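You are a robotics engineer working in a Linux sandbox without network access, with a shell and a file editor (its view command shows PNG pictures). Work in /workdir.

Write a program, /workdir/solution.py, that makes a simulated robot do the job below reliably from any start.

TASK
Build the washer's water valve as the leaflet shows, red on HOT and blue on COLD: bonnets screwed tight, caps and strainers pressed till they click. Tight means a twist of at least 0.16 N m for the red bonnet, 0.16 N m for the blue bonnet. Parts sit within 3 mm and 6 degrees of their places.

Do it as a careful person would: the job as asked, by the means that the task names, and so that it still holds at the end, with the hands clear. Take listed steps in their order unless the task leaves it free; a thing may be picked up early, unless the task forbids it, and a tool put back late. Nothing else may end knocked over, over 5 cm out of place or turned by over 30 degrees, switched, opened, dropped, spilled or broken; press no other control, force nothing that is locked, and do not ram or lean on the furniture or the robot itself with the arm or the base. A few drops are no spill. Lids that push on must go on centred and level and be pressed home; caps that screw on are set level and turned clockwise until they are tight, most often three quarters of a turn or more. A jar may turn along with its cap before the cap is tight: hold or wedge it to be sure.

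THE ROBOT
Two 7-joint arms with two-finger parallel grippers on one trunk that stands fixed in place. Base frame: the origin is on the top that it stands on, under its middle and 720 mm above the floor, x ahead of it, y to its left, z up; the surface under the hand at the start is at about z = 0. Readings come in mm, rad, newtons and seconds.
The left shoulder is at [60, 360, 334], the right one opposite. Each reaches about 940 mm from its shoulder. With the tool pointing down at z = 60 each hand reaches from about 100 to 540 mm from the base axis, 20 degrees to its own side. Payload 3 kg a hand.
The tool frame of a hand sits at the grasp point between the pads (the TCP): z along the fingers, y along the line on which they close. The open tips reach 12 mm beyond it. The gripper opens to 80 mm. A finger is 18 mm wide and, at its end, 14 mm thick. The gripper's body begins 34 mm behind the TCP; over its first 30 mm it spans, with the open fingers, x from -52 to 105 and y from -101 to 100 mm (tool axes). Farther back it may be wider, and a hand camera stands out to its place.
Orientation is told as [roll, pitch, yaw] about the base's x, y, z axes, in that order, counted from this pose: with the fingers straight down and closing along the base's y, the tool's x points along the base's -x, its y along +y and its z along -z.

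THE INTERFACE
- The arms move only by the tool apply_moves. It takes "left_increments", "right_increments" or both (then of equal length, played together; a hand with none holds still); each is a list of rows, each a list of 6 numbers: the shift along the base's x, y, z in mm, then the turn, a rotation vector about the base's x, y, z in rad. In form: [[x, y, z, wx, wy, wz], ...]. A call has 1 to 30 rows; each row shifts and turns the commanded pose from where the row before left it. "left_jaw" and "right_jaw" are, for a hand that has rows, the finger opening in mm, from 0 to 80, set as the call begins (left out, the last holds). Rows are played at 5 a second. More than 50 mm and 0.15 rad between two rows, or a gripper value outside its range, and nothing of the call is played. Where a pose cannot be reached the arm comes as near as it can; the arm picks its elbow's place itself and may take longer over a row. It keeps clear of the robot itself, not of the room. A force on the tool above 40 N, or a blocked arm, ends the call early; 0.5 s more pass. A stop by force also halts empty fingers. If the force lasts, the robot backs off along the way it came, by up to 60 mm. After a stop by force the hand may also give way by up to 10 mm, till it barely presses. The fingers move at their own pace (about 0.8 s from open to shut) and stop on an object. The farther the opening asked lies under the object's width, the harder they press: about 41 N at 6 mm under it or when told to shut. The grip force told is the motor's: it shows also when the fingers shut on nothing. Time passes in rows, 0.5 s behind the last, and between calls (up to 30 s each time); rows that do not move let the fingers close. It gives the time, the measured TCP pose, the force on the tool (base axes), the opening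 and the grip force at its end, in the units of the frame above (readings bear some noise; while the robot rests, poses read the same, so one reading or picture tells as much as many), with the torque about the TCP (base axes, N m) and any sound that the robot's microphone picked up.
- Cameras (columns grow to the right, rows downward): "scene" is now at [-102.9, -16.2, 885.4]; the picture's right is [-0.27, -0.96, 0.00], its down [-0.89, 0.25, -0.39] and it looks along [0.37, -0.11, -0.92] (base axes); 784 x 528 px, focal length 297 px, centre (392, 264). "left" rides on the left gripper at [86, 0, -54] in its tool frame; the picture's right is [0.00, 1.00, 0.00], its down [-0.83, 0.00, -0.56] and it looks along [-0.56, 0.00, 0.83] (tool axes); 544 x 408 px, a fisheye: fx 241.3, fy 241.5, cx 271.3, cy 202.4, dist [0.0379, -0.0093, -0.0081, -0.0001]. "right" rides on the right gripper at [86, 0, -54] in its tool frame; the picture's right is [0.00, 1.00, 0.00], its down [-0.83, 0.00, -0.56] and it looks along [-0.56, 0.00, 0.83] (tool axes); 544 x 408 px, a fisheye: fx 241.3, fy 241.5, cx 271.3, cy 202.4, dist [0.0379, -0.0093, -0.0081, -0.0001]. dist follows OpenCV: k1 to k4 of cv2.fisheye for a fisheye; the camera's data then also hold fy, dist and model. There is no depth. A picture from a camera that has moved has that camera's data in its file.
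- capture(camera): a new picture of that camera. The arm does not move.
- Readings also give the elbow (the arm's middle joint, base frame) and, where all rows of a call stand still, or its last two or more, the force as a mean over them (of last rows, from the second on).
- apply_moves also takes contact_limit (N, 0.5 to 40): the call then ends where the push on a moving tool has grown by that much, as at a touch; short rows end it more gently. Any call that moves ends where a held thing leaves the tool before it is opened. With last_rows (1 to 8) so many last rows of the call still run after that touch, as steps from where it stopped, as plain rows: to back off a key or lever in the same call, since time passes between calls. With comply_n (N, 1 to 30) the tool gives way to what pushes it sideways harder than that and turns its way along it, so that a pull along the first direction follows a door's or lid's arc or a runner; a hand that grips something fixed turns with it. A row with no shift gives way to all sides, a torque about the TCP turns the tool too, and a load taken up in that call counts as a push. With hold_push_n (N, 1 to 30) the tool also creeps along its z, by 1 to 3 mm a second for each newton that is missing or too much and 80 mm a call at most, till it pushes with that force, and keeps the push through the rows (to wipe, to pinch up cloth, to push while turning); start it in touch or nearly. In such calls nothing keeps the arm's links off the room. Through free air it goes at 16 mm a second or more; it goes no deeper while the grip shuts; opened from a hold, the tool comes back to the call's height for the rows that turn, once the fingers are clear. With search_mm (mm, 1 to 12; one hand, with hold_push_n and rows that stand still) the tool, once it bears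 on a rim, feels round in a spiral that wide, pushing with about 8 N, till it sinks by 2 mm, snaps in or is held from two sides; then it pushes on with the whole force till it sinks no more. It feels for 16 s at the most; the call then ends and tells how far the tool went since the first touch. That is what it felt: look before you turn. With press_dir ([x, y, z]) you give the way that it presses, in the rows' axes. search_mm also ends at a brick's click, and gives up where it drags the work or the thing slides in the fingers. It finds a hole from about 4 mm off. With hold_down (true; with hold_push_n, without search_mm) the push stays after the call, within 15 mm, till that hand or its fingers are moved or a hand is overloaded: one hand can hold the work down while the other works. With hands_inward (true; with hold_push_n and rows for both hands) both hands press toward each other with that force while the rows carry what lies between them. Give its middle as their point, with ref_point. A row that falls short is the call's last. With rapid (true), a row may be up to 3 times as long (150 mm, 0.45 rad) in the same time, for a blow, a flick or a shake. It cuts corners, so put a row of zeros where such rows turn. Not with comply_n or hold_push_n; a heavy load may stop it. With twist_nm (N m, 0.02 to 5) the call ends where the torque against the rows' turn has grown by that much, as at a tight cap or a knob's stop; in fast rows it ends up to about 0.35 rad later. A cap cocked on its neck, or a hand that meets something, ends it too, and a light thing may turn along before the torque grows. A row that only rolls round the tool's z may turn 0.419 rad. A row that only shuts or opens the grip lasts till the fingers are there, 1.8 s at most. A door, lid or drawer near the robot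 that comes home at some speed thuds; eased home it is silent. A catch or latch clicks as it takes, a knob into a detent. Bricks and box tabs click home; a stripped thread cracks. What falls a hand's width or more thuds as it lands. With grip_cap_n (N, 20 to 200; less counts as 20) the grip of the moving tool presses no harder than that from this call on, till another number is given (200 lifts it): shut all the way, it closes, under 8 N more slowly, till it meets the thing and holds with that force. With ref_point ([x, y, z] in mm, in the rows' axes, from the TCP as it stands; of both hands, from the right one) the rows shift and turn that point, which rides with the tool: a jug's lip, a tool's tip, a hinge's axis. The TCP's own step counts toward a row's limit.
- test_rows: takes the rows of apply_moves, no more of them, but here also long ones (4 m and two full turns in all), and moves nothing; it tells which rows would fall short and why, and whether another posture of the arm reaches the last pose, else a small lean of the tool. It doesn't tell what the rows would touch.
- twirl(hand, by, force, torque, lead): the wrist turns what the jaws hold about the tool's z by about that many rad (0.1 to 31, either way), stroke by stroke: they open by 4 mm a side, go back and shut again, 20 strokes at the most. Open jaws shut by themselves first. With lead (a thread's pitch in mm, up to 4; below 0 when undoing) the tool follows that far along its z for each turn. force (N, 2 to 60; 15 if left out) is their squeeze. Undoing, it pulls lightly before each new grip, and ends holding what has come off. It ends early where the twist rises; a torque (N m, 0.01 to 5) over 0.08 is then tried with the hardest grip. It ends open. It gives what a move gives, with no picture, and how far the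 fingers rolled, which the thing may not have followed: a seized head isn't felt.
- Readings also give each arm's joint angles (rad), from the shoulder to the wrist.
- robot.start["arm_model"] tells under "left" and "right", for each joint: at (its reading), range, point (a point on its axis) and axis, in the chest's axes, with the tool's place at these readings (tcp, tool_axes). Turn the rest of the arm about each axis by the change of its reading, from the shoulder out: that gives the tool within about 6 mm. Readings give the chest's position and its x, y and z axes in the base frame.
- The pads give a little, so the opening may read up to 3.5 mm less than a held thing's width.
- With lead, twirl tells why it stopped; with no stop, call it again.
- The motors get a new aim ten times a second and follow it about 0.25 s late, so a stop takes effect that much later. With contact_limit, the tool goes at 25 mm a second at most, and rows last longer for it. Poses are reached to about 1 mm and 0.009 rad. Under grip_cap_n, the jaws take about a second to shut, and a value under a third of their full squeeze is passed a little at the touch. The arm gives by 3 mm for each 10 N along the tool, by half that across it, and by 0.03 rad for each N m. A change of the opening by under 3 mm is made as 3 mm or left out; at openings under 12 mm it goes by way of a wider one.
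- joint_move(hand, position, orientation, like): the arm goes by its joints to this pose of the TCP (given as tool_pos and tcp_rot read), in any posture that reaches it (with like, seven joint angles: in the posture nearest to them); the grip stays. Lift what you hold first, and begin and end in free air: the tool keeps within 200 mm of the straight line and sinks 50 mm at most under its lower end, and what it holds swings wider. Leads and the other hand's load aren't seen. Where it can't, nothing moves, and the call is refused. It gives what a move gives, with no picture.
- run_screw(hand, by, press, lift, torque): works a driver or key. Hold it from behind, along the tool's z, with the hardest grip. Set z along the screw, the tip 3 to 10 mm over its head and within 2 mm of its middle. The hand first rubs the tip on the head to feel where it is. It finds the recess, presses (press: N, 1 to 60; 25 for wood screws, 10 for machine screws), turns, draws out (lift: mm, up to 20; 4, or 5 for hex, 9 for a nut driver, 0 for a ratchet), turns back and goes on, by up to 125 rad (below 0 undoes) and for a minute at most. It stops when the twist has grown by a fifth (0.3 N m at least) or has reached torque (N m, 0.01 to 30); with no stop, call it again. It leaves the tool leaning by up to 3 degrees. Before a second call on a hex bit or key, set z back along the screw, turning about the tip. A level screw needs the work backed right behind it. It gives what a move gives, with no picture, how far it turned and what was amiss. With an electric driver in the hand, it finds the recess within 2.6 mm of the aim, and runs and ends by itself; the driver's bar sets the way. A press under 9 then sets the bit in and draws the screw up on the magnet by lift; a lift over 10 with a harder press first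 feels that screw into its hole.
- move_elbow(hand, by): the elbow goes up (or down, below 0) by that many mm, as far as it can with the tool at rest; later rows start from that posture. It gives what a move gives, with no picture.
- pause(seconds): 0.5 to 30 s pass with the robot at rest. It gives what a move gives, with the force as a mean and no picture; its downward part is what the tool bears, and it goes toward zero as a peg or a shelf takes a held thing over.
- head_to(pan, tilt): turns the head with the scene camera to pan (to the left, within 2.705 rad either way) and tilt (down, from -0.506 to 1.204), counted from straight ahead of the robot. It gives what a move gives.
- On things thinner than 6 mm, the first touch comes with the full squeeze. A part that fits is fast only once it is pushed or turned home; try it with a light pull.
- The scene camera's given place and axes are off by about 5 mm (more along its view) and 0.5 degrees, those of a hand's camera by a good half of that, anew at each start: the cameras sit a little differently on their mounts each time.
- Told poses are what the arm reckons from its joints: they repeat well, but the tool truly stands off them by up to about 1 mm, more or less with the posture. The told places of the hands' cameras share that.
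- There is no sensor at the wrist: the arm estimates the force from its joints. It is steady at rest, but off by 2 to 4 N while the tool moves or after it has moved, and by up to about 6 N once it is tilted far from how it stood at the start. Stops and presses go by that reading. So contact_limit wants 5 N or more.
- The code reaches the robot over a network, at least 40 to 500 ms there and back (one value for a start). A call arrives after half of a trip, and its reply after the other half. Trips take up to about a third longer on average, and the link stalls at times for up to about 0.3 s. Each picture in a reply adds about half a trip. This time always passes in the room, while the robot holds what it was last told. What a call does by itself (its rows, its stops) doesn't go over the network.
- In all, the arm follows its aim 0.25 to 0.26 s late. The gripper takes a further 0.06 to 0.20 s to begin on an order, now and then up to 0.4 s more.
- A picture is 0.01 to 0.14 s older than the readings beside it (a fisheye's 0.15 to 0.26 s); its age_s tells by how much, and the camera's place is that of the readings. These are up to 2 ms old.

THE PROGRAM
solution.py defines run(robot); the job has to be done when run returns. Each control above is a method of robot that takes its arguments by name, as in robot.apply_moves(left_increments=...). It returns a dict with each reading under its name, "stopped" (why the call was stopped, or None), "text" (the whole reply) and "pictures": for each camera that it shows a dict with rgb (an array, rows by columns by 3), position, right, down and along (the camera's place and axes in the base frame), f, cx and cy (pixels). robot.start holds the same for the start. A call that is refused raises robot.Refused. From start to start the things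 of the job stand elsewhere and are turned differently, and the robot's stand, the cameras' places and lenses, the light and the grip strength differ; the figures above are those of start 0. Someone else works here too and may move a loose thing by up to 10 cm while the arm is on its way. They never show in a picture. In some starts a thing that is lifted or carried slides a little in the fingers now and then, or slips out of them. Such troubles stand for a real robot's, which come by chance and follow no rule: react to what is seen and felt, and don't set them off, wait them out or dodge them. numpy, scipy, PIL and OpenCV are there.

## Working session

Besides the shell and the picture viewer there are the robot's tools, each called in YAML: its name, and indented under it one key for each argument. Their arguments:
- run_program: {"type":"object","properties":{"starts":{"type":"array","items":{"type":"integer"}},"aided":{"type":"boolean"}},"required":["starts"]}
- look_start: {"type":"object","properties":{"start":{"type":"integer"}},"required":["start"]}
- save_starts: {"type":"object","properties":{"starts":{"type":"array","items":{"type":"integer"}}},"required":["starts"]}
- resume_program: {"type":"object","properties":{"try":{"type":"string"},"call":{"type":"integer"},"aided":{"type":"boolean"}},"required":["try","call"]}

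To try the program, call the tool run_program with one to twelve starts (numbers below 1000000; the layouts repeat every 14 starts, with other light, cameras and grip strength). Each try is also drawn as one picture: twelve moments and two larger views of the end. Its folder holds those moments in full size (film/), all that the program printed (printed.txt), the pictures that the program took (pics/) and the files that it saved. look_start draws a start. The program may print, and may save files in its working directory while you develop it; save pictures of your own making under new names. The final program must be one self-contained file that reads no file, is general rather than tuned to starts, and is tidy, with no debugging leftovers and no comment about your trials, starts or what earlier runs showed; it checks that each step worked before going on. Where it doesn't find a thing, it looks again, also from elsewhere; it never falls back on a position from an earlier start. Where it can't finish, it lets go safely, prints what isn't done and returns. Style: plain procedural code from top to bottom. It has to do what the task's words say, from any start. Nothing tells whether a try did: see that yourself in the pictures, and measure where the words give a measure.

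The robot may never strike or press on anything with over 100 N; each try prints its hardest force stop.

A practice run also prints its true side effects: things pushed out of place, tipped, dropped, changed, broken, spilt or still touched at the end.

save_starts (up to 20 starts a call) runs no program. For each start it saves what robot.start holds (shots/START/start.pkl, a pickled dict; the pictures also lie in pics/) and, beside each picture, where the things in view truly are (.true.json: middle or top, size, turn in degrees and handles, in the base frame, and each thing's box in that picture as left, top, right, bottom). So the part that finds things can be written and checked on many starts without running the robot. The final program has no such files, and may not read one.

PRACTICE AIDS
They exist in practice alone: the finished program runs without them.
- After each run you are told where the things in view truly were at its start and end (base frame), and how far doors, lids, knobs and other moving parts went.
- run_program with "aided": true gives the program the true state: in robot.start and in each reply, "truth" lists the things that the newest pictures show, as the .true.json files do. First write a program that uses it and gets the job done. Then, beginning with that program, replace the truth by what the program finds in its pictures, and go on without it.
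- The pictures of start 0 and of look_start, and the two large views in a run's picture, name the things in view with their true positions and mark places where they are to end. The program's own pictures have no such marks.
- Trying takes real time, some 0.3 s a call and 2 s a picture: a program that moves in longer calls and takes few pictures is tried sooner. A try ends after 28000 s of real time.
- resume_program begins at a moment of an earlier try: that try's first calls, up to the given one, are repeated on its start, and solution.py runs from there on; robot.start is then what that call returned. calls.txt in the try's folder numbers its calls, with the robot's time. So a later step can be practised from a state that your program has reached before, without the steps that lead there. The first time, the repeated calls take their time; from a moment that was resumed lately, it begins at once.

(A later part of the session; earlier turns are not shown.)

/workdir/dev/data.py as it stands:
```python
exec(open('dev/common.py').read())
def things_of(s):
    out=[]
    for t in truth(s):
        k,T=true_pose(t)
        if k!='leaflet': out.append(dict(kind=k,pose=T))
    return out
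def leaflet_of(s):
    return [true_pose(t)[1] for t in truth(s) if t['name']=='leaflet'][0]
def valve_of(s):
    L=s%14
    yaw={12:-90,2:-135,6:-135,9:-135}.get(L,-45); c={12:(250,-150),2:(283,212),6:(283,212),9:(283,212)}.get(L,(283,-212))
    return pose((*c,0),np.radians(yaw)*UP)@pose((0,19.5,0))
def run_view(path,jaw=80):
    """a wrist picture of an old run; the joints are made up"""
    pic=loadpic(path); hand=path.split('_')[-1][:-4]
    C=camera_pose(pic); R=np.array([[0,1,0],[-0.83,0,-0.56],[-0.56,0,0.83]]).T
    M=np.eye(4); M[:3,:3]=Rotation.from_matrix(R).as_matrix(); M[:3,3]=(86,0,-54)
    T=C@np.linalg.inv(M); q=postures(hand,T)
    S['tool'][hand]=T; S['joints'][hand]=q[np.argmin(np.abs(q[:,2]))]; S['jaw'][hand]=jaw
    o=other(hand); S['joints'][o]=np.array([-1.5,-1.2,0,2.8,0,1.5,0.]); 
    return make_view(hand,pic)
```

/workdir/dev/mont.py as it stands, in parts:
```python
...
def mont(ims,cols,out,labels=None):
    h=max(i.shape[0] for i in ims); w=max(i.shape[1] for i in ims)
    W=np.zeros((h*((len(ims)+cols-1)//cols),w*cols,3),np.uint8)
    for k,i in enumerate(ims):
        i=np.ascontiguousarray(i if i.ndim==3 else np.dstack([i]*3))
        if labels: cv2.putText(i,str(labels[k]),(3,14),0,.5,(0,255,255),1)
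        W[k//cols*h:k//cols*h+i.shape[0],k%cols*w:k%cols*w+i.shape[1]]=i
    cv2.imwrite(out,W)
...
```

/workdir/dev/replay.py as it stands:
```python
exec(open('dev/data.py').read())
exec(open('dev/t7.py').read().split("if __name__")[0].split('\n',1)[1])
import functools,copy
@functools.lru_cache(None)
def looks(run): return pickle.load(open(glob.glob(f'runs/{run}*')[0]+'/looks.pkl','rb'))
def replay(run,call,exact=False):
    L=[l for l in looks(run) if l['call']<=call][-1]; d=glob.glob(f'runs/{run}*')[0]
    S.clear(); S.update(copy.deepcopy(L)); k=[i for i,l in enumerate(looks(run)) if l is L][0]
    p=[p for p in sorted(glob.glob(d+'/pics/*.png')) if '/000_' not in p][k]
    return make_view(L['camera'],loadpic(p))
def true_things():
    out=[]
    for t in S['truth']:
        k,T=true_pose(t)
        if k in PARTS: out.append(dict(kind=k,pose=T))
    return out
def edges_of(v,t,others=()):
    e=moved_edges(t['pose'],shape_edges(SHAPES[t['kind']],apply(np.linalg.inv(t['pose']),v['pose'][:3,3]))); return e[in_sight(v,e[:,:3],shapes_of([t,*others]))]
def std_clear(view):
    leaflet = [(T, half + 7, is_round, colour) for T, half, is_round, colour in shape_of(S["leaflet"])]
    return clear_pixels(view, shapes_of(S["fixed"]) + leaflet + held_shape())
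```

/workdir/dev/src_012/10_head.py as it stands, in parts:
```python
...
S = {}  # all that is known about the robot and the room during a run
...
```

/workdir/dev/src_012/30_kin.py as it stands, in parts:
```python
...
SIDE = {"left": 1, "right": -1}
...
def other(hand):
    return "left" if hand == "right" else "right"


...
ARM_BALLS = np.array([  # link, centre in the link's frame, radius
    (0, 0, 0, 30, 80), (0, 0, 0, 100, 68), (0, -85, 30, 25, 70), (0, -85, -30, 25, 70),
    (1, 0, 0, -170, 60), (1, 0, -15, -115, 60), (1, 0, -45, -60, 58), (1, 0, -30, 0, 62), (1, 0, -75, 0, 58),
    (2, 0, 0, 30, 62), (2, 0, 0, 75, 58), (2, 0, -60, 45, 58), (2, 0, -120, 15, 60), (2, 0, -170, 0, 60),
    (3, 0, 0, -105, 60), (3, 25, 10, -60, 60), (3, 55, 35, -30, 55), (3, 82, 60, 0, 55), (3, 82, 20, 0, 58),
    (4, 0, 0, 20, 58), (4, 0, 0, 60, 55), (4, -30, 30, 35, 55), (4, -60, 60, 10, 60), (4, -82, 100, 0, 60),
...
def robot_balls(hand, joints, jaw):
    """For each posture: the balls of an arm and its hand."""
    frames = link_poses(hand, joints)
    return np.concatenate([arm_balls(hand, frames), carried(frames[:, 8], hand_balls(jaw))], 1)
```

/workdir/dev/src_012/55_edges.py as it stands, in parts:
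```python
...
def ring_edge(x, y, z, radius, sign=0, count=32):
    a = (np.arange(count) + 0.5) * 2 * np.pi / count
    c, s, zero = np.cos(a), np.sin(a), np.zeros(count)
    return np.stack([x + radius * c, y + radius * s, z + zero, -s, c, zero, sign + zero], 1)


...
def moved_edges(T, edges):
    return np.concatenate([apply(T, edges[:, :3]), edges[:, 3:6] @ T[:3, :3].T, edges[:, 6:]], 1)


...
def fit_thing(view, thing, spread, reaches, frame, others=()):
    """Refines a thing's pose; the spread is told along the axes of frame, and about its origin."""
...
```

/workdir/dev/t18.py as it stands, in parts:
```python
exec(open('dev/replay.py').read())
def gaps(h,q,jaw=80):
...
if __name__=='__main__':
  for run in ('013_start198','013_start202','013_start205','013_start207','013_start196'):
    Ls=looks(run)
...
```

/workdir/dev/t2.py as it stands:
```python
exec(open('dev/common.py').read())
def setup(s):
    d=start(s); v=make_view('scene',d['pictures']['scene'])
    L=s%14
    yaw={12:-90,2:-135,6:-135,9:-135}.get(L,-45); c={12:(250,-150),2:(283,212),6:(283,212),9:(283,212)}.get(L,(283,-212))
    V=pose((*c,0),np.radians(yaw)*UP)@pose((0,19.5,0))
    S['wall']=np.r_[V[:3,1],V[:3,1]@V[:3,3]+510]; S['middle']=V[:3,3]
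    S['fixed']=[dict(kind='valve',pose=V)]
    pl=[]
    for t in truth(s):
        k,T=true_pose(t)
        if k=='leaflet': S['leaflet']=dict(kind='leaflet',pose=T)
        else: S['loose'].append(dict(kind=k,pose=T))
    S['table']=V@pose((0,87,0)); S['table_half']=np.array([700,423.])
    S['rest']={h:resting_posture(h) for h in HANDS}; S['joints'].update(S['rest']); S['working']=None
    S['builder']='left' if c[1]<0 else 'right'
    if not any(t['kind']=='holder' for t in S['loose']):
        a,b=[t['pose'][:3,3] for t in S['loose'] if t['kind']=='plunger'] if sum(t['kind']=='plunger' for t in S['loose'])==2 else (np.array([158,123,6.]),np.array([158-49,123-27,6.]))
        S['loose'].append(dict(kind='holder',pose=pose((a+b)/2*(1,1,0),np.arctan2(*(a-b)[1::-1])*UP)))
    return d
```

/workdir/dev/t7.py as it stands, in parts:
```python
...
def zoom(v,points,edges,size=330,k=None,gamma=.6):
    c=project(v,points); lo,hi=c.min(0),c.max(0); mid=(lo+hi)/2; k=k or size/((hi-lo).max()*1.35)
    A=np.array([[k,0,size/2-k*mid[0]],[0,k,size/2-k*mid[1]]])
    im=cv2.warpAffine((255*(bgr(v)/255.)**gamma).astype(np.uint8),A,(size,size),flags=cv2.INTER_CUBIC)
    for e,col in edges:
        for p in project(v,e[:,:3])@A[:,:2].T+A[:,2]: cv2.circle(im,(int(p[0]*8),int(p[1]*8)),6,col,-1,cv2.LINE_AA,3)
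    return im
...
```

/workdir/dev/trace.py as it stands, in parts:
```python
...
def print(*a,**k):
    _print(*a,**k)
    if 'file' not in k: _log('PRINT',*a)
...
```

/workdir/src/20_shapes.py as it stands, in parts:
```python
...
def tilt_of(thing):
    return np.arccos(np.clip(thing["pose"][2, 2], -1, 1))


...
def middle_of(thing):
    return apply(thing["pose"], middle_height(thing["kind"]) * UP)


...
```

View /workdir/a.png

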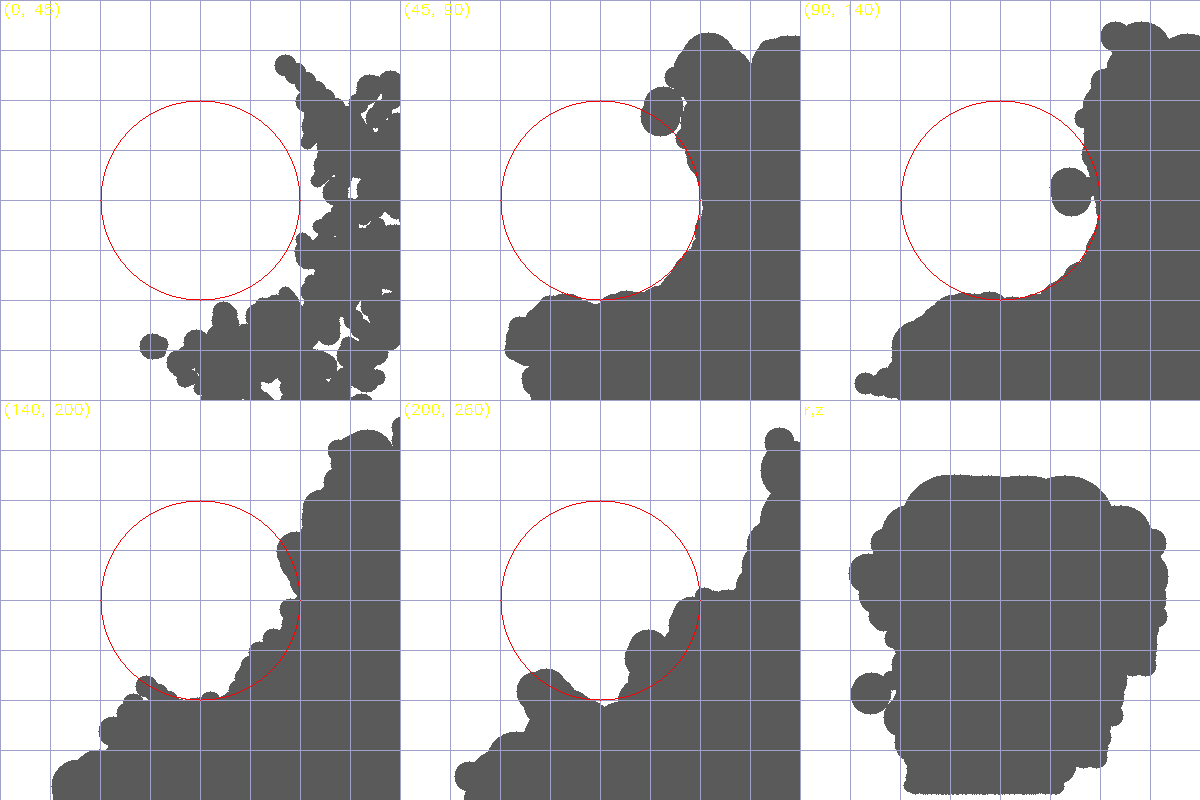

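```bash
cd /workdir && cat > dev/t20.py <<'E'
exec(open('dev/guard.py').read().split("if __name__")[0])
R=collections.defaultdict(list)
for s in D:
    if s['c'][1]==0: continue
    h=s['h']; B=robot_balls(h,s['q'],s['jaw'])[0]; own=np.sign(s['c'][1])==SIDE[h]
    O=(B if own else robot_balls(other(h),s['o'],80)[0])[:19].copy()
    O[4:,3]+=12
    O=np.concatenate([O[4:],[(60+x,s['c'][1],z,r) for x,z,r in ((0,25,98),(0,70,98),(0,112,96),(-80,30,100))]])
    a=B[24:] if not own else B[31:]
    if own: O=np.concatenate([O[:10],O[-4:]])
    g=cdist(a[:,:3],O[:,:3])-a[:,3:]-O[:,3]; i,j=np.unravel_index(g.argmin(),g.shape); i+=len(B)-len(a)
    part='arm%d'%ARM_BALLS[i,0] if i<40 else 'palm' if i<70 else 'body' if i<86 else 'box' if i<94 else 'cam' if i<99 else 'finger'
    R[(own,'foot' if j>=len(O)-4 else 'L%d'%ARM_BALLS[j+4,0],part)].append(g.min())
for k in sorted(R): print(k,len(R[k]),np.percentile(R[k],[0,20,50,80,100]).round())
E
python3 dev/t20.py; cat dev/t4.py
```

```text
(np.False_, 'L1', 'arm5') 1 [-12. -12. -12. -12. -12.]
(np.False_, 'L1', 'arm6') 3 [-5. -4. -3.  0.  2.]
(np.False_, 'L1', 'body') 1 [8. 8. 8. 8. 8.]
(np.False_, 'L1', 'cam') 3 [-12.  -9.  -4.   2.   5.]
(np.False_, 'L1', 'palm') 2 [-1. -0.  1.  3.  4.]
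(np.False_, 'L2', 'arm5') 19 [-29. -18.  -7.  -4.   6.]
(np.False_, 'L2', 'arm6') 34 [-16.  -5.   1.   5.  14.]
(np.False_, 'L2', 'arm7') 3 [-3. -3. -2. -1. -1.]
(np.False_, 'L2', 'cam') 2 [-4. -1.  4.  9. 13.]
(np.False_, 'foot', 'arm7') 2 [6. 6. 7. 8. 9.]
(np.False_, 'foot', 'body') 12 [ 1.  7.  9. 11. 14.]
(np.False_, 'foot', 'box') 20 [ 0.  6.  8. 10. 15.]
(np.False_, 'foot', 'cam') 20 [-3. -0.  3.  5. 43.]
(np.False_, 'foot', 'finger') 3 [ 6.  7. 10. 10. 11.]
(np.False_, 'foot', 'palm') 44 [ 3.  4.  6. 11. 14.]
(np.True_, 'L1', 'arm6') 16 [-50. -18.  -9.  -1.   6.]
(np.True_, 'L1', 'cam') 2 [14. 15. 17. 19. 20.]
(np.True_, 'L2', 'arm6') 14 [-37.  -3.  19.  42.  53.]
(np.True_, 'L2', 'cam') 1 [6. 6. 6. 6. 6.]
(np.True_, 'foot', 'body') 7 [2. 4. 5. 6. 8.]
(np.True_, 'foot', 'cam') 13 [-45.  -1.   2.   5.  19.]
(np.True_, 'foot', 'finger') 3 [12. 12. 12. 13. 13.]
(np.True_, 'foot', 'palm') 14 [-3.  1.  6.  7.  9.]
exec(open('dev/t2.py').read())
ORDER=['diaphragm','diaphragm','red bonnet','blue bonnet','plunger','plunger','coil','coil','red cap','blue cap','strainer','strainer']
for s in map(int,sys.argv[1:]):
    setup(s); t0=time.time(); out=[]
    for kind in ORDER:
        c=[t for t in S['loose'] if t['kind']==kind]
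        if not c: out.append('?'); continue
        t=c[0]; o=kind[:7]+':'
        for n in range(5):
            t1=time.time()
            st=next_step(t)
            if not st: o+='!!!!!!!'; break
            hand,tool,q,tilt=st
            o+=f"{hand[0].upper()}{np.degrees(np.arcsin(tool[2,0])):.0f}"+('p' if abs(tool[2,1])>.1 else '')
            if tilt is None: break
            tool2,q2,P=best_put(hand,t,np.linalg.inv(tool)@t['pose'],tilt,q)
            o+=f">{np.degrees(np.arcsin(tool2[2,0])):.0f}({P[0,3]:.0f},{P[1,3]:.0f})[{time.time()-t1:.0f}s] "; t['pose']=P
        S['loose']=[x for x in S['loose'] if x is not t]; out.append(o)
    print(s,'; '.join(out),round(time.time()-t0),flush=True)
```

```bash
cd /workdir && grep -A8 -m1 "shut beside" runs/013_start202/log.txt | cut -c1-200; sed -n 55,60p runs/013_start202/calls.txt | tr '\n' ';'; cat > dev/t21.py <<'E'
exec(open('dev/replay.py').read())
ims=[];lab=[]
for run,call,kind in (('013_start196',269,'coil'),('013_start196',279,'coil'),('013_start196',288,'coil'),('013_start196',293,'coil'),('013_start196',304,'coil'),('013_start196',311,'coil'),('013_start207',254,'coil'),('013_start205',261,'coil'),
   ('013_start208',207,'plunger'),('013_start208',231,'plunger'),('013_start208',238,'plunger'),('013_start208',241,'plunger'),('013_start208',270,'plunger'),('013_start208',276,'plunger'),('013_start208',190,'plunger')):
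    v=replay(run,call); T=S['tool'][v['camera']]; c=[t for t in true_things() if t['kind']==kind]
    if not c: print('none',run,call); continue
    t=min(c,key=lambda t:np.linalg.norm(middle_of(t)-T[:3,3]))
    pts=middle_of(t)+30*np.array([[1,1,0],[-1,1,0],[1,-1,0],[-1,-1,0],[0,0,1],[0,0,-1]])*.8
    ims.append(zoom(v,pts,[],300,gamma=.6)); lab.append(f'{run[4:]} {call} {np.degrees(tilt_of(t)):.0f}')
mont(ims,5,'a.png',lab)
E
python3 dev/t21.py
```

```text
[ 58  141s] PRINT the fingers shut beside the diaphragm; trying again
[ 58  141s] RECOVER
[ 62  146s]   pick diaphragm right [379.7 198.   20.5] lean -0.00 tilt 0.00
[ 65  155s]     fit diaphragm moved [-0.3  0.5  0.1] [-0.  0.  0.] share 0.84 true-est [-0.9  0.1 -0.1] tilt 0 yaw -11.0 est yaw 0 tilt 0
[ 65  155s]     fit diaphragm moved [0.2 0.4 0.1] [-0. -0. -0.] share 0.84 true-est [-0.8  0.1 -0.1] tilt 0 yaw -11.0 est yaw -0 tilt 0
[ 69  166s]   picked w 6.5
[ 69  166s]   fit_part diaphragm blue 1
[ 74  172s]     fit diaphragm moved [-0.4 -0.3 -0.4] [ 0.  -0.3  0. ] share 1.00 true-est [-0.7 -0.2 -0.6] tilt 0 yaw 6.0 est yaw 15 tilt 0
[ 74  172s]     valve [-0.1  0.5  0.2] [ 0.1 -0.1  0.2] 0.93
55 130.7 s capture;56 136.8 s apply_moves;57 139.4 s apply_moves;58 141.1 s apply_moves;59 143.1 s apply_moves;60 145.2 s apply_moves;
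```

View /workdir/a.png

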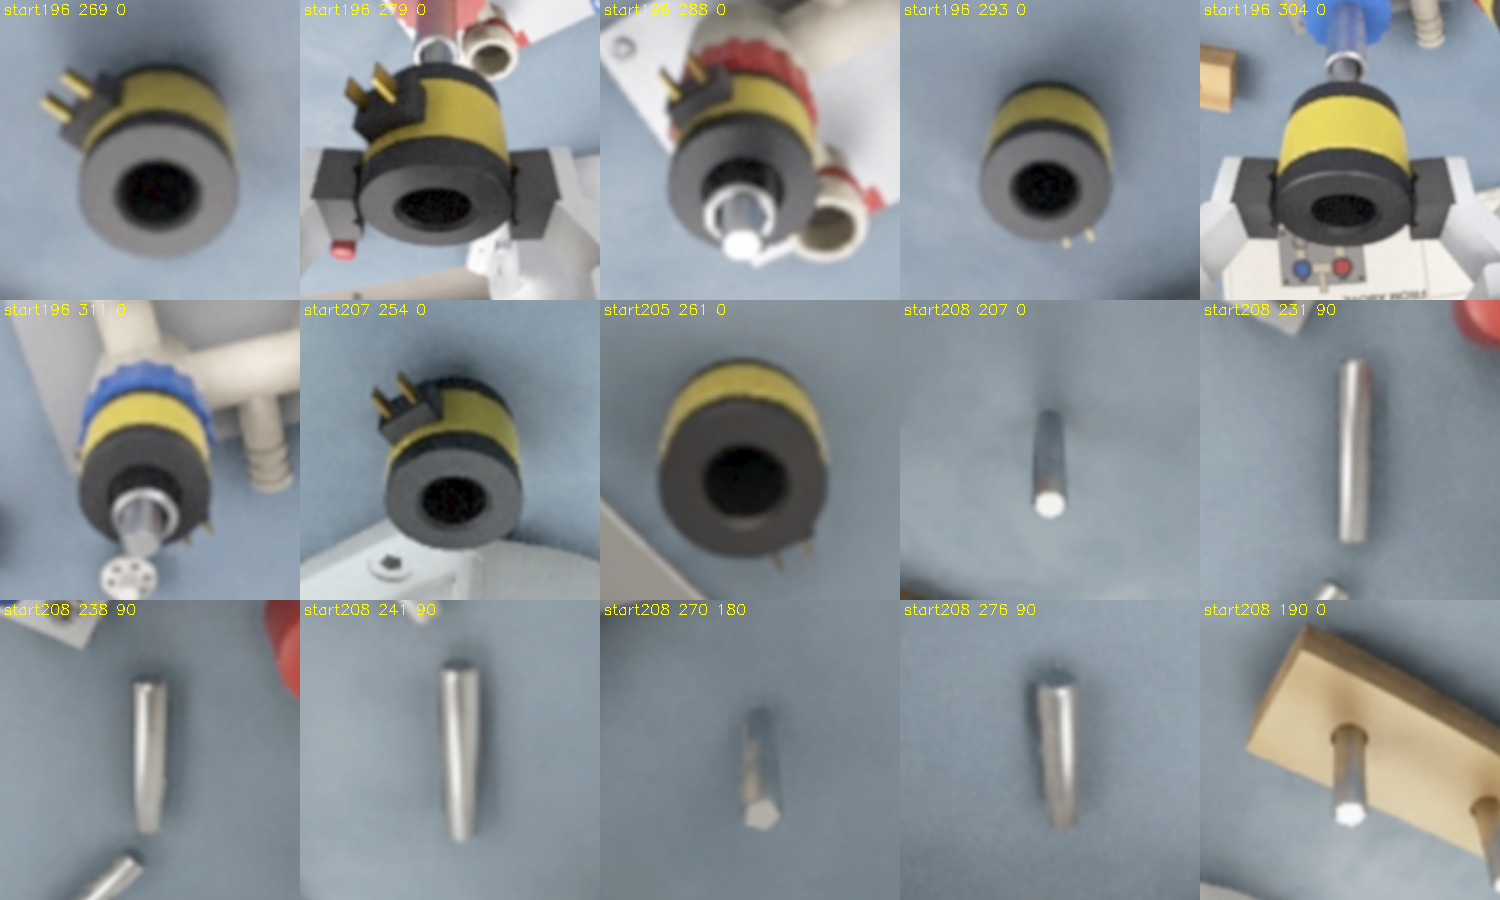

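```bash
cd /workdir && grep -h "fit coil\|install coil" runs/013_start207/log.txt runs/013_start201/log.txt | cut -c1-190 | grep -v "2[6-9][0-9]  [67][0-9][0-9]s\|^\[3[0-9][0-9]  [67]" | head -24; cat > dev/t22.py <<'E'
exec(open('dev/replay.py').read())
ims=[];lab=[]
for run,call in (('013_start196',269),('013_start196',279),('013_start196',288),('013_start207',254),('013_start207',242),('013_start207',251),('013_start196',304),('013_start205',261)):
    v=replay(run,call); T=S['tool'][v['camera']]; t=min([t for t in true_things() if t['kind']=='coil'],key=lambda t:np.linalg.norm(middle_of(t)-T[:3,3]))
    t['pose'],sh=fit_thing(v,t,[1,1,.3,1e-3,1e-3,1e-3],(3,2,2),t['pose'])
    e=edges_of(v,t); ims.append(zoom(v,e[:,:3],[(e,(0,255,0)),(moved_edges(t['pose'],ring_edge(0,0,34,9)),(0,0,255))],400,gamma=.5)); lab.append(f'{run[4:]} {call} {sh:.2f}')
mont(ims,4,'a.png',lab)
E
python3 dev/t22.py
```

```text
[225  614s] install coil red
[229  619s]     fit coil moved [-0.1 -0.9  0. ] [-0.  0. -1.] share 0.73 true-est [ 0.8 -0.5 -0. ] tilt 0 yaw 20.0 est yaw 14 tilt 0
[229  619s]     fit coil moved [ 0.6 -0.3 -0. ] [-0.   0.  -0.6] share 0.65 true-est [ 0.8 -0.4  0. ] tilt 0 yaw 20.0 est yaw 135 tilt 0
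[232  624s]     fit coil moved [0.4 0.1 0.1] [-0.   0.   2.2] share 0.73 true-est [ 1.  -0.6 -0.1] tilt 0 yaw 20.0 est yaw 17 tilt 0
[232  624s]     fit coil moved [-0.1  0.1  0.1] [-0.  0.  0.] share 0.73 true-est [ 1.  -0.6 -0.1] tilt 0 yaw 20.0 est yaw 17 tilt 0
[242  640s]     fit coil moved [ 2.  -1.3  0.4] [-0.1  3.1  3. ] share 0.43 true-est [-1.4 -1.6  0.6] tilt 0 yaw -43.0 est yaw -48 tilt 3
[251  659s]     fit coil moved [-0.  -0.3  1.5] [-0.4  0.7  4. ] share 0.69 true-est [ 0.6 -1.  -1.5] tilt 0 yaw -40.0 est yaw -41 tilt 1
[251  659s] install coil blue
[254  663s]     fit coil moved [ 0.2 -0.2 -0.1] [-0.   0.  -0.1] share 0.61 true-est [ 0.7 -0.1  0.1] tilt 0 yaw 11.0 est yaw 135 tilt 0
[254  663s]     fit coil moved [-0.   0.  -0.1] [-0.   0.  -0.4] share 0.60 true-est [ 0.5 -0.3  0.1] tilt 0 yaw 11.0 est yaw 7 tilt 0
[237  687s] install coil red
[240  691s]     fit coil moved [-0.3 -0.8 -0. ] [-0.  0. -2.] share 0.80 true-est [-0.2  1.1  0. ] tilt 0 yaw 107.0 est yaw 107 tilt 0
[240  691s]     fit coil moved [-0.6 -0.1 -0. ] [-0.   0.   0.1] share 0.73 true-est [-0.2  1.1  0. ] tilt 0 yaw 107.0 est yaw 79 tilt 0
[249  714s]     fit coil moved [-1.2 -0.3 -0. ] [ 0.  -2.4 -0.4] share 0.68 true-est [-1.2  0.7  0. ] tilt 0 yaw -45.0 est yaw -45 tilt 2
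[256  729s]     fit coil moved [ 0.3  0.3 -0.4] [ 0.2  0.1 -0.5] share 0.86 true-est [-0.   0.6  0.4] tilt 0 yaw -45.0 est yaw -46 tilt 0
[256  729s] install coil blue
```

View /workdir/a.png

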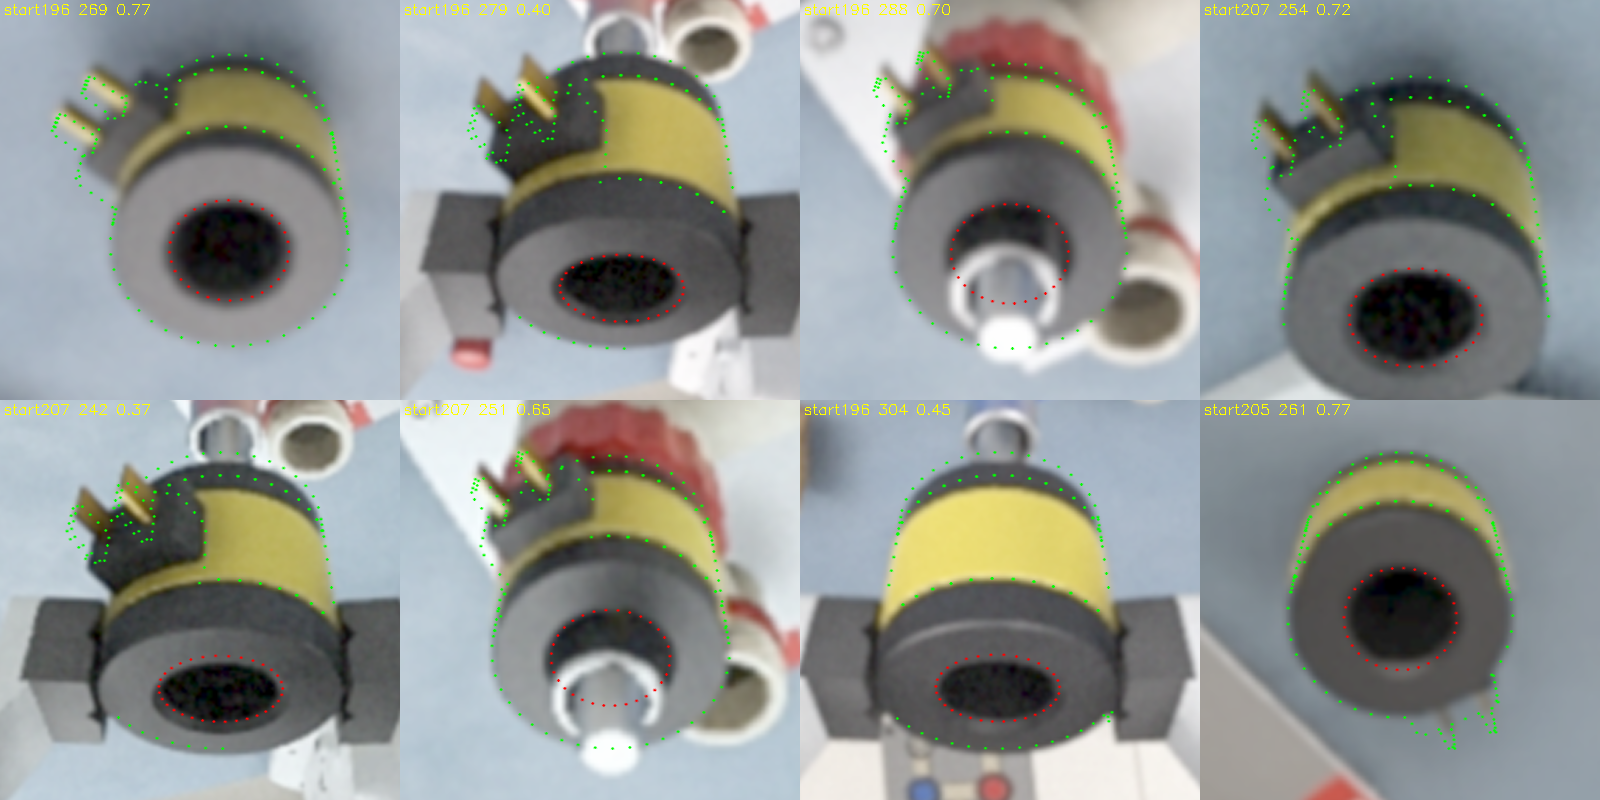

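```bash
cd /workdir && wc -l src/*.py && cat src/10_head.py src/20_shapes.py src/30_kin.py
```

```text
   62 src/10_head.py
  107 src/20_shapes.py
  140 src/30_kin.py
  162 src/40_plan.py
  118 src/45_move.py
  135 src/50_camera.py
  144 src/55_edges.py
  175 src/60_find.py
  168 src/65_world.py
  127 src/70_choose.py
  142 src/80_handle.py
  123 src/85_fit.py
   19 src/90_run.py
 1622 total
"""Builds the washer's water valve in the leaflet's order:
diaphragms, bonnets, plungers, coils, caps, strainers.

Lengths are in mm, angles in rad. A pose is a 4 x 4 matrix in the base frame.
"""
import cv2
import numpy as np
from scipy.spatial.distance import cdist
from scipy.spatial.transform import Rotation

UP = np.array([0.0, 0.0, 1.0])
HANDS = ("left", "right")
S = {}  # all that is known about the robot and the room during a run


class Trouble(Exception):
    """A step did not work."""


# ---------------------------------------------------------------- poses

def pose(position=(0, 0, 0), turn=(0, 0, 0)):
    """The pose with this position and rotation vector."""
    T = np.eye(4)
    T[:3, :3] = cv2.Rodrigues(np.array(turn, float))[0]
    T[:3, 3] = position
    return T


def apply(T, points):
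    return np.asarray(points, float) @ T[:3, :3].T + T[:3, 3]


def shifted(T, by):
    return pose(by) @ T


def nudged(T, values):
    """The pose shifted and turned about its own origin, along the base's axes."""
    out = pose(turn=values[3:]) @ T
    out[:3, 3] = T[:3, 3] + values[:3]
    return out


def unit(v):
    return v / np.maximum(np.linalg.norm(v, axis=-1, keepdims=True), 1e-9)


def turn_between(A, B):
    return Rotation.from_matrix(B[:3, :3] @ A[:3, :3].T).as_rotvec()


def heading(T):
    """The pose's turn about the vertical, told by its level y axis."""
    return np.arctan2(-T[0, 1], T[1, 1])


def tool_pose(position, yaw, lean=0.0):
    """The fingers point down; a positive lean raises the camera's side."""
    return pose(position, yaw * UP) @ pose(turn=(0, np.pi + lean, 0))


# ---------------------------------------------------------------- shapes

def drum(radius, z0, z1, colour, x=0.0, y=0.0):
    return pose((x, y, (z0 + z1) / 2)), np.array([radius, radius, (z1 - z0) / 2]), True, colour


def block(x0, x1, y0, y1, z0, z1, colour):
    low, high = np.array([x0, y0, z0], float), np.array([x1, y1, z1], float)
    return pose((low + high) / 2), (high - low) / 2, False, colour


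def placed(T, shape):
    return [(T @ piece[0],) + piece[1:] for piece in shape]


def grown(shape, by):
    return [(T, half + by, is_round, colour) for T, half, is_round, colour in shape]


# Each part stands on the origin of its own frame; its first piece is its heart. The coil's terminals point along y.
SHAPES = {
    "diaphragm": [drum(12.5, 1.3, 4.7, "black"), drum(9, 0, 1.3, "black"), drum(8.2, 4.7, 6.2, "black"),
                  drum(8.2, 6.2, 7.4, "cream"), drum(3.7, 7.4, 18, "cream")],
    "plunger": [drum(4.8, 1.2, 51, "steel"), drum(4, 0, 52, "steel")],
    "coil": [drum(18, 6, 28, "yellow"), drum(18, 0, 6, "black"), drum(18, 28, 34, "black"),
             block(-7.5, 7.5, 16, 24, 17, 29, "black"), block(-4.4, -3.6, 24, 31, 20, 26, "yellow"),
             block(3.6, 4.4, 24, 31, 20, 26, "yellow")],
    "strainer": [drum(9.4, 5, 13, "gauze"), drum(8.4, 0, 6, "gauze"), drum(12.5, 13, 15, "white"),
                 drum(4.6, 15, 28, "white")],
    "holder": [block(-55, 55, -20, 20, 0, 22, "wood")],
    "leaflet": [(pose((0, -20.5, 132.5), (1.053, 0, 0)), np.array([210, 152.5, 1]), False, "paper"),
                (pose((0, 75.5, 132.5), (1.724, 0, 0)), np.array([210, 134, 1]), False, "paper"),
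                block(-210, 210, -96, 96, 0, 1, "paper")],
}
HOLDER_HOLES = [(-28, 0, 6), (28, 0, 6)]

# The valve's frame lies on the table midway between the seats, with y toward the outlet.
SEAT_X = {"red": -40.0, "blue": 40.0}
INLET_Y = -56.0
SHAPES["valve"] = [block(-85, 85, -85, 35, 0, 3, "plate"),
                   block(-22, 22, -11, 11, 12, 35, "cream"), block(-7, 7, 0, 57, 17, 31, "cream")]
for _colour, _x in SEAT_X.items():
    SHAPES[_colour + " bonnet"] = [drum(21.2, 1, 16, _colour), drum(20, 0, 17, _colour),
                                   drum(7.5, 17, 59.9, "steel or gauze or " + _colour), drum(5.2, 59.9, 60, "black")]
    SHAPES[_colour + " cap"] = [drum(12.7, 0, 23.5, _colour), drum(11.2, 23.5, 26, _colour)]
    SHAPES["valve"] += [
        drum(20, 3, 43.9, "cream", _x), drum(3.75, 43.9, 44, "black", _x),
        block(_x - 10, _x + 10, INLET_Y, 0, 8, 28, "cream"),
        drum(13.7, 3, 40.9, "cream", _x, INLET_Y), drum(10.2, 40.9, 41, "bore", _x, INLET_Y),
        drum(14.3, 24, 28, _colour, _x, INLET_Y),
        block(_x - 18, _x + 18, -83.5, -72.5, 3, 3.1, _colour)]

# The corners of the leaflet, which stands like a tent and whose face leans back along its y.
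LEAFLET = np.array([(x, y, z) for x in (-210, 210) for y, z in ((-96, 0), (55, 265), (96, 0))], float)


def family(kind):
    return kind.split()[-1]


def shape_of(thing):
    return placed(thing["pose"], SHAPES[thing["kind"]])


def shapes_of(things):
    return [piece for thing in things for piece in shape_of(thing)]


def tilt_of(thing):
    return np.arccos(np.clip(thing["pose"][2, 2], -1, 1))


def is_upright(thing):
    return tilt_of(thing) < 0.4


def has_heading(thing):
    return not is_upright(thing) or thing["kind"] in ("coil", "holder", "valve", "leaflet")


def reach_along(shape, direction):
    """How far a shape reaches in a direction."""
    ends = []
    for T, half, is_round, _ in shape:
        x, y, z = np.abs(direction @ T[:3, :3]) * half
        ends.append(T[:3, 3] @ direction + z + (np.hypot(x, y) if is_round else x + y))
    return max(ends)


def middle_height(kind):
    return reach_along(SHAPES[kind], UP) / 2


def middle_of(thing):
    return apply(thing["pose"], middle_height(thing["kind"]) * UP)


def heart_of(thing):
    return apply(thing["pose"], SHAPES[thing["kind"]][0][0][:3, 3])


def rest_pose(kind, spot, yaw, tilt):
    """The pose of a thing that touches the table, tilted toward yaw, with its middle over the spot."""
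    T = pose(spot, yaw * UP) @ pose(turn=(0, tilt, 0)) @ pose(-middle_height(kind) * UP)
    return shifted(T, reach_along(placed(T, SHAPES[kind]), -UP) * UP)


# ---------------------------------------------------------------- the arms' kinematics

SIDE = {"left": 1, "right": -1}
LINKS = [(0, 334, 0), (0, 0, -1), (0, 316, 1), (82.5, 0, 1), (-82.5, 384, -1), (0, 0, 1), (88, 0, 1)]
TOOL_LENGTH = 207.0
JOINT_ZERO = np.array([0, 0, 0, 0, 0, np.pi, 0])
JOINT_LOW = np.array([-2.862, -1.728, -2.862, 0.105, -2.862, -0.576, -3.648])
JOINT_HIGH = np.array([2.862, 1.728, 2.862, 3.037, 2.862, 3.124, 2.077])


def other(hand):
    return "left" if hand == "right" else "right"


def joint_signs(hand):
    s = -SIDE[hand]
    return np.array([s, 1, s, -1, s, -1, s])


def link_poses(hand, joints):
    """For each row of joint angles: the poses of the base, the seven links and the tool."""
    angles = np.atleast_2d(joints) * joint_signs(hand) + JOINT_ZERO
    out = np.empty((len(angles), 9, 4, 4))
    out[:, 0] = pose((60, 360 * SIDE[hand], 0))
    for k, (a, d, twist) in enumerate(LINKS):
        spin = np.tile(np.eye(4), (len(angles), 1, 1))
        spin[:, 0, 0] = spin[:, 1, 1] = np.cos(angles[:, k])
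        spin[:, 1, 0] = np.sin(angles[:, k])
        spin[:, 0, 1] = -spin[:, 1, 0]
        spin[:, 2, 3] = d
        out[:, k + 1] = out[:, k] @ pose((a, 0, 0), (twist * np.pi / 2, 0, 0)) @ spin
    out[:, 8] = out[:, 7] @ pose((0, 0, TOOL_LENGTH), np.pi * UP)
    return out


def postures(hand, T, step=0.06):
    """The joint angles that put the tool at T, over the whole range of the last joint."""
    signs = joint_signs(hand)
    t7 = np.arange(JOINT_LOW[6], JOINT_HIGH[6], step) * signs[6]
    x6 = np.sin(t7)[:, None] * T[:3, 1] - np.cos(t7)[:, None] * T[:3, 0]
    y6 = -T[:3, 2]
    z6 = np.cross(x6, y6)
    wrist = T[:3, 3] + TOOL_LENGTH * y6 - 88 * x6 - (60, 360 * SIDE[hand], 334)
    upper, lower = np.hypot(316, 82.5), np.hypot(384, 82.5)
    found = []
    with np.errstate(invalid="ignore", divide="ignore"):
        bend = np.arccos((upper ** 2 + lower ** 2 - (wrist ** 2).sum(1)) / (2 * upper * lower))
        t4 = np.arctan2(316, 82.5) + np.arctan2(384, 82.5) + bend - 2 * np.pi
        c4, s4 = np.cos(t4)[:, None], np.sin(t4)[:, None]
        along, across = 384 + 316 * c4 - 82.5 * s4, 316 * s4 + 82.5 * c4 - 82.5
        wx, wy = (wrist * x6).sum(1), wrist @ y6
        rise = np.arcsin(along[:, 0] / np.hypot(wx, wy))
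        for t6 in (rise - np.arctan2(wy, wx), np.pi - rise - np.arctan2(wy, wx)):
            c6, s6 = np.cos(t6)[:, None], np.sin(t6)[:, None]
            x5, z5 = c6 * x6 - s6 * y6, s6 * x6 + c6 * y6
            x4 = (wrist - along * z5) / across
            t5 = np.arctan2((x4 * z6).sum(1), (x4 * x5).sum(1))
            x3, y3, z3 = c4 * x4 - s4 * z5, np.cross(z5, x4), s4 * x4 + c4 * z5
            for flip in (1, -1):
                t1, t2 = np.arctan2(flip * z3[:, 1], flip * z3[:, 0]), flip * np.arccos(z3[:, 2])
                z2 = np.stack([-np.sin(t1), np.cos(t1), 0 * t1], 1)
                t3 = np.arctan2((z2 * x3).sum(1), (z2 * y3).sum(1))
                q = (np.stack([t1, t2, t3, t4, t5, t6, t7], 1) - JOINT_ZERO) * signs
                q = (q - JOINT_LOW) % (2 * np.pi) + JOINT_LOW
                found.append(q[(q < JOINT_HIGH).all(1)])
    return np.concatenate(found)


def joint_room(joints):
    """How far each posture is from the nearest end of a joint."""
    return np.minimum(joints - JOINT_LOW, JOINT_HIGH - joints).min(-1)


def follow(hand, joints, goal, steps):
    """The postures that straight rows to the pose goal lead through, from each given posture."""
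    q = np.atleast_2d(joints)
    way = []
    for k in list(range(steps, 0, -1)) + [1]:
        F = link_poses(hand, q)
        tool, axes = F[:, 8], F[:, 1:8, :3, 2] * joint_signs(hand)[:, None]
        levers = np.cross(axes, tool[:, None, :3, 3] - F[:, 1:8, :3, 3]) / 1000
        J = np.concatenate([levers, axes], 2)
        turn = Rotation.from_matrix(goal[:3, :3] @ tool[:, :3, :3].transpose(0, 2, 1)).as_rotvec()
        error = np.concatenate([(goal[:3, 3] - tool[:, :3, 3]) / 1000, turn], 1) / k
        gram = J.transpose(0, 2, 1) @ J + 1e-5 * np.eye(6)
        q = q + (J @ np.linalg.solve(gram, error[..., None]))[..., 0]
        way.append(q)
    return np.stack(way, 1)


# ---------------------------------------------------------------- the robot's bulk, as balls

ARM_BALLS = np.array([  # link, centre in the link's frame, radius
    (0, 0, 0, 30, 80), (0, 0, 0, 100, 68), (0, -85, 30, 25, 70), (0, -85, -30, 25, 70),
    (1, 0, 0, -170, 60), (1, 0, -15, -115, 60), (1, 0, -45, -60, 58), (1, 0, -30, 0, 62), (1, 0, -75, 0, 58),
    (2, 0, 0, 30, 62), (2, 0, 0, 75, 58), (2, 0, -60, 45, 58), (2, 0, -120, 15, 60), (2, 0, -170, 0, 60),
    (3, 0, 0, -105, 60), (3, 25, 10, -60, 60), (3, 55, 35, -30, 55), (3, 82, 60, 0, 55), (3, 82, 20, 0, 58),
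    (4, 0, 0, 20, 58), (4, 0, 0, 60, 55), (4, -30, 30, 35, 55), (4, -60, 60, 10, 60), (4, -82, 100, 0, 60),
    (5, 0, 0, -225, 60), (5, 0, 30, -185, 58), (5, 0, 65, -140, 40), (5, 0, 80, -95, 38),
    (5, 0, 85, -55, 42), (5, 0, 80, 0, 52), (5, 0, 45, 0, 52),
    (6, 0, 0, 10, 53), (6, 45, 0, 10, 52), (6, 88, 38, 0, 48), (6, 88, -10, 0, 52),
    (7, 0, 0, 72, 50), (7, 0, 58, 82, 30), (7, 0, -58, 82, 30), (7, 0, 88, 90, 15), (7, 0, -88, 90, 15)], float)
HAND_BALLS = np.array(  # in the tool's frame: the palm, the box behind it, the camera and its stalk
    [(x, y, -44, 11) for x in (-11, 11) for y in np.linspace(-91, 91, 15)]
    + [(0, y, z, r) for z, r in ((-62, 25), (-84, 27)) for y in np.linspace(-78, 78, 8)]
    + [(x, y, z, 10) for x in (-30, -45) for y in (-11, 11) for z in (-52, -72)]
    + [(95, -5, -65, 20), (95, 5, -65, 20), (72, 0, -75, 10), (56, 0, -82, 10), (38, 0, -89, 12)], float)
POST_BALLS = np.array(
    [(0, 0, 20, 52), (0, 0, 60, 42)] + [(x, y, 92, 22) for x in (-70, -40, -10, 20, 48) for y in (-14, 14)]
    + [(13 - 0.22 * z, 0, z, 22) for z in range(120, 760, 22)] + [(-120, 0, 900, 120)], float)


def hand_balls(jaw):
    finger = [(x, jaw / 2 + y, z, r) for x, y, z, r in
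              ((-3, 7, 5, 7), (3, 7, 5, 7), (-3, 8, -4, 8), (3, 8, -4, 8), (0, 13, -15, 12), (0, 15, -26, 13))]
    return np.concatenate([HAND_BALLS, finger, np.array(finger) * (1, -1, 1, 1)])


def carried(poses, balls):
    """The balls, given in a frame, for each of that frame's poses."""
    centres = balls[:, :3] @ poses[:, :3, :3].transpose(0, 2, 1) + poses[:, None, :3, 3]
    return np.concatenate([centres, np.broadcast_to(balls[:, 3:], centres.shape[:2] + (1,))], 2)


def arm_balls(hand, frames):
    """The left arm is the mirror image of the right one."""
    balls = []
    for k in range(8):
        link = ARM_BALLS[ARM_BALLS[:, 0] == k, 1:]
        link[:, 2 if k in (2, 4, 6) else 1] *= -SIDE[hand]
        balls.append(carried(frames[:, k], link))
    return np.concatenate(balls, 1)


def robot_balls(hand, joints, jaw):
    """For each posture: the balls of an arm and its hand."""
    frames = link_poses(hand, joints)
    return np.concatenate([arm_balls(hand, frames), carried(frames[:, 8], hand_balls(jaw))], 1)
```

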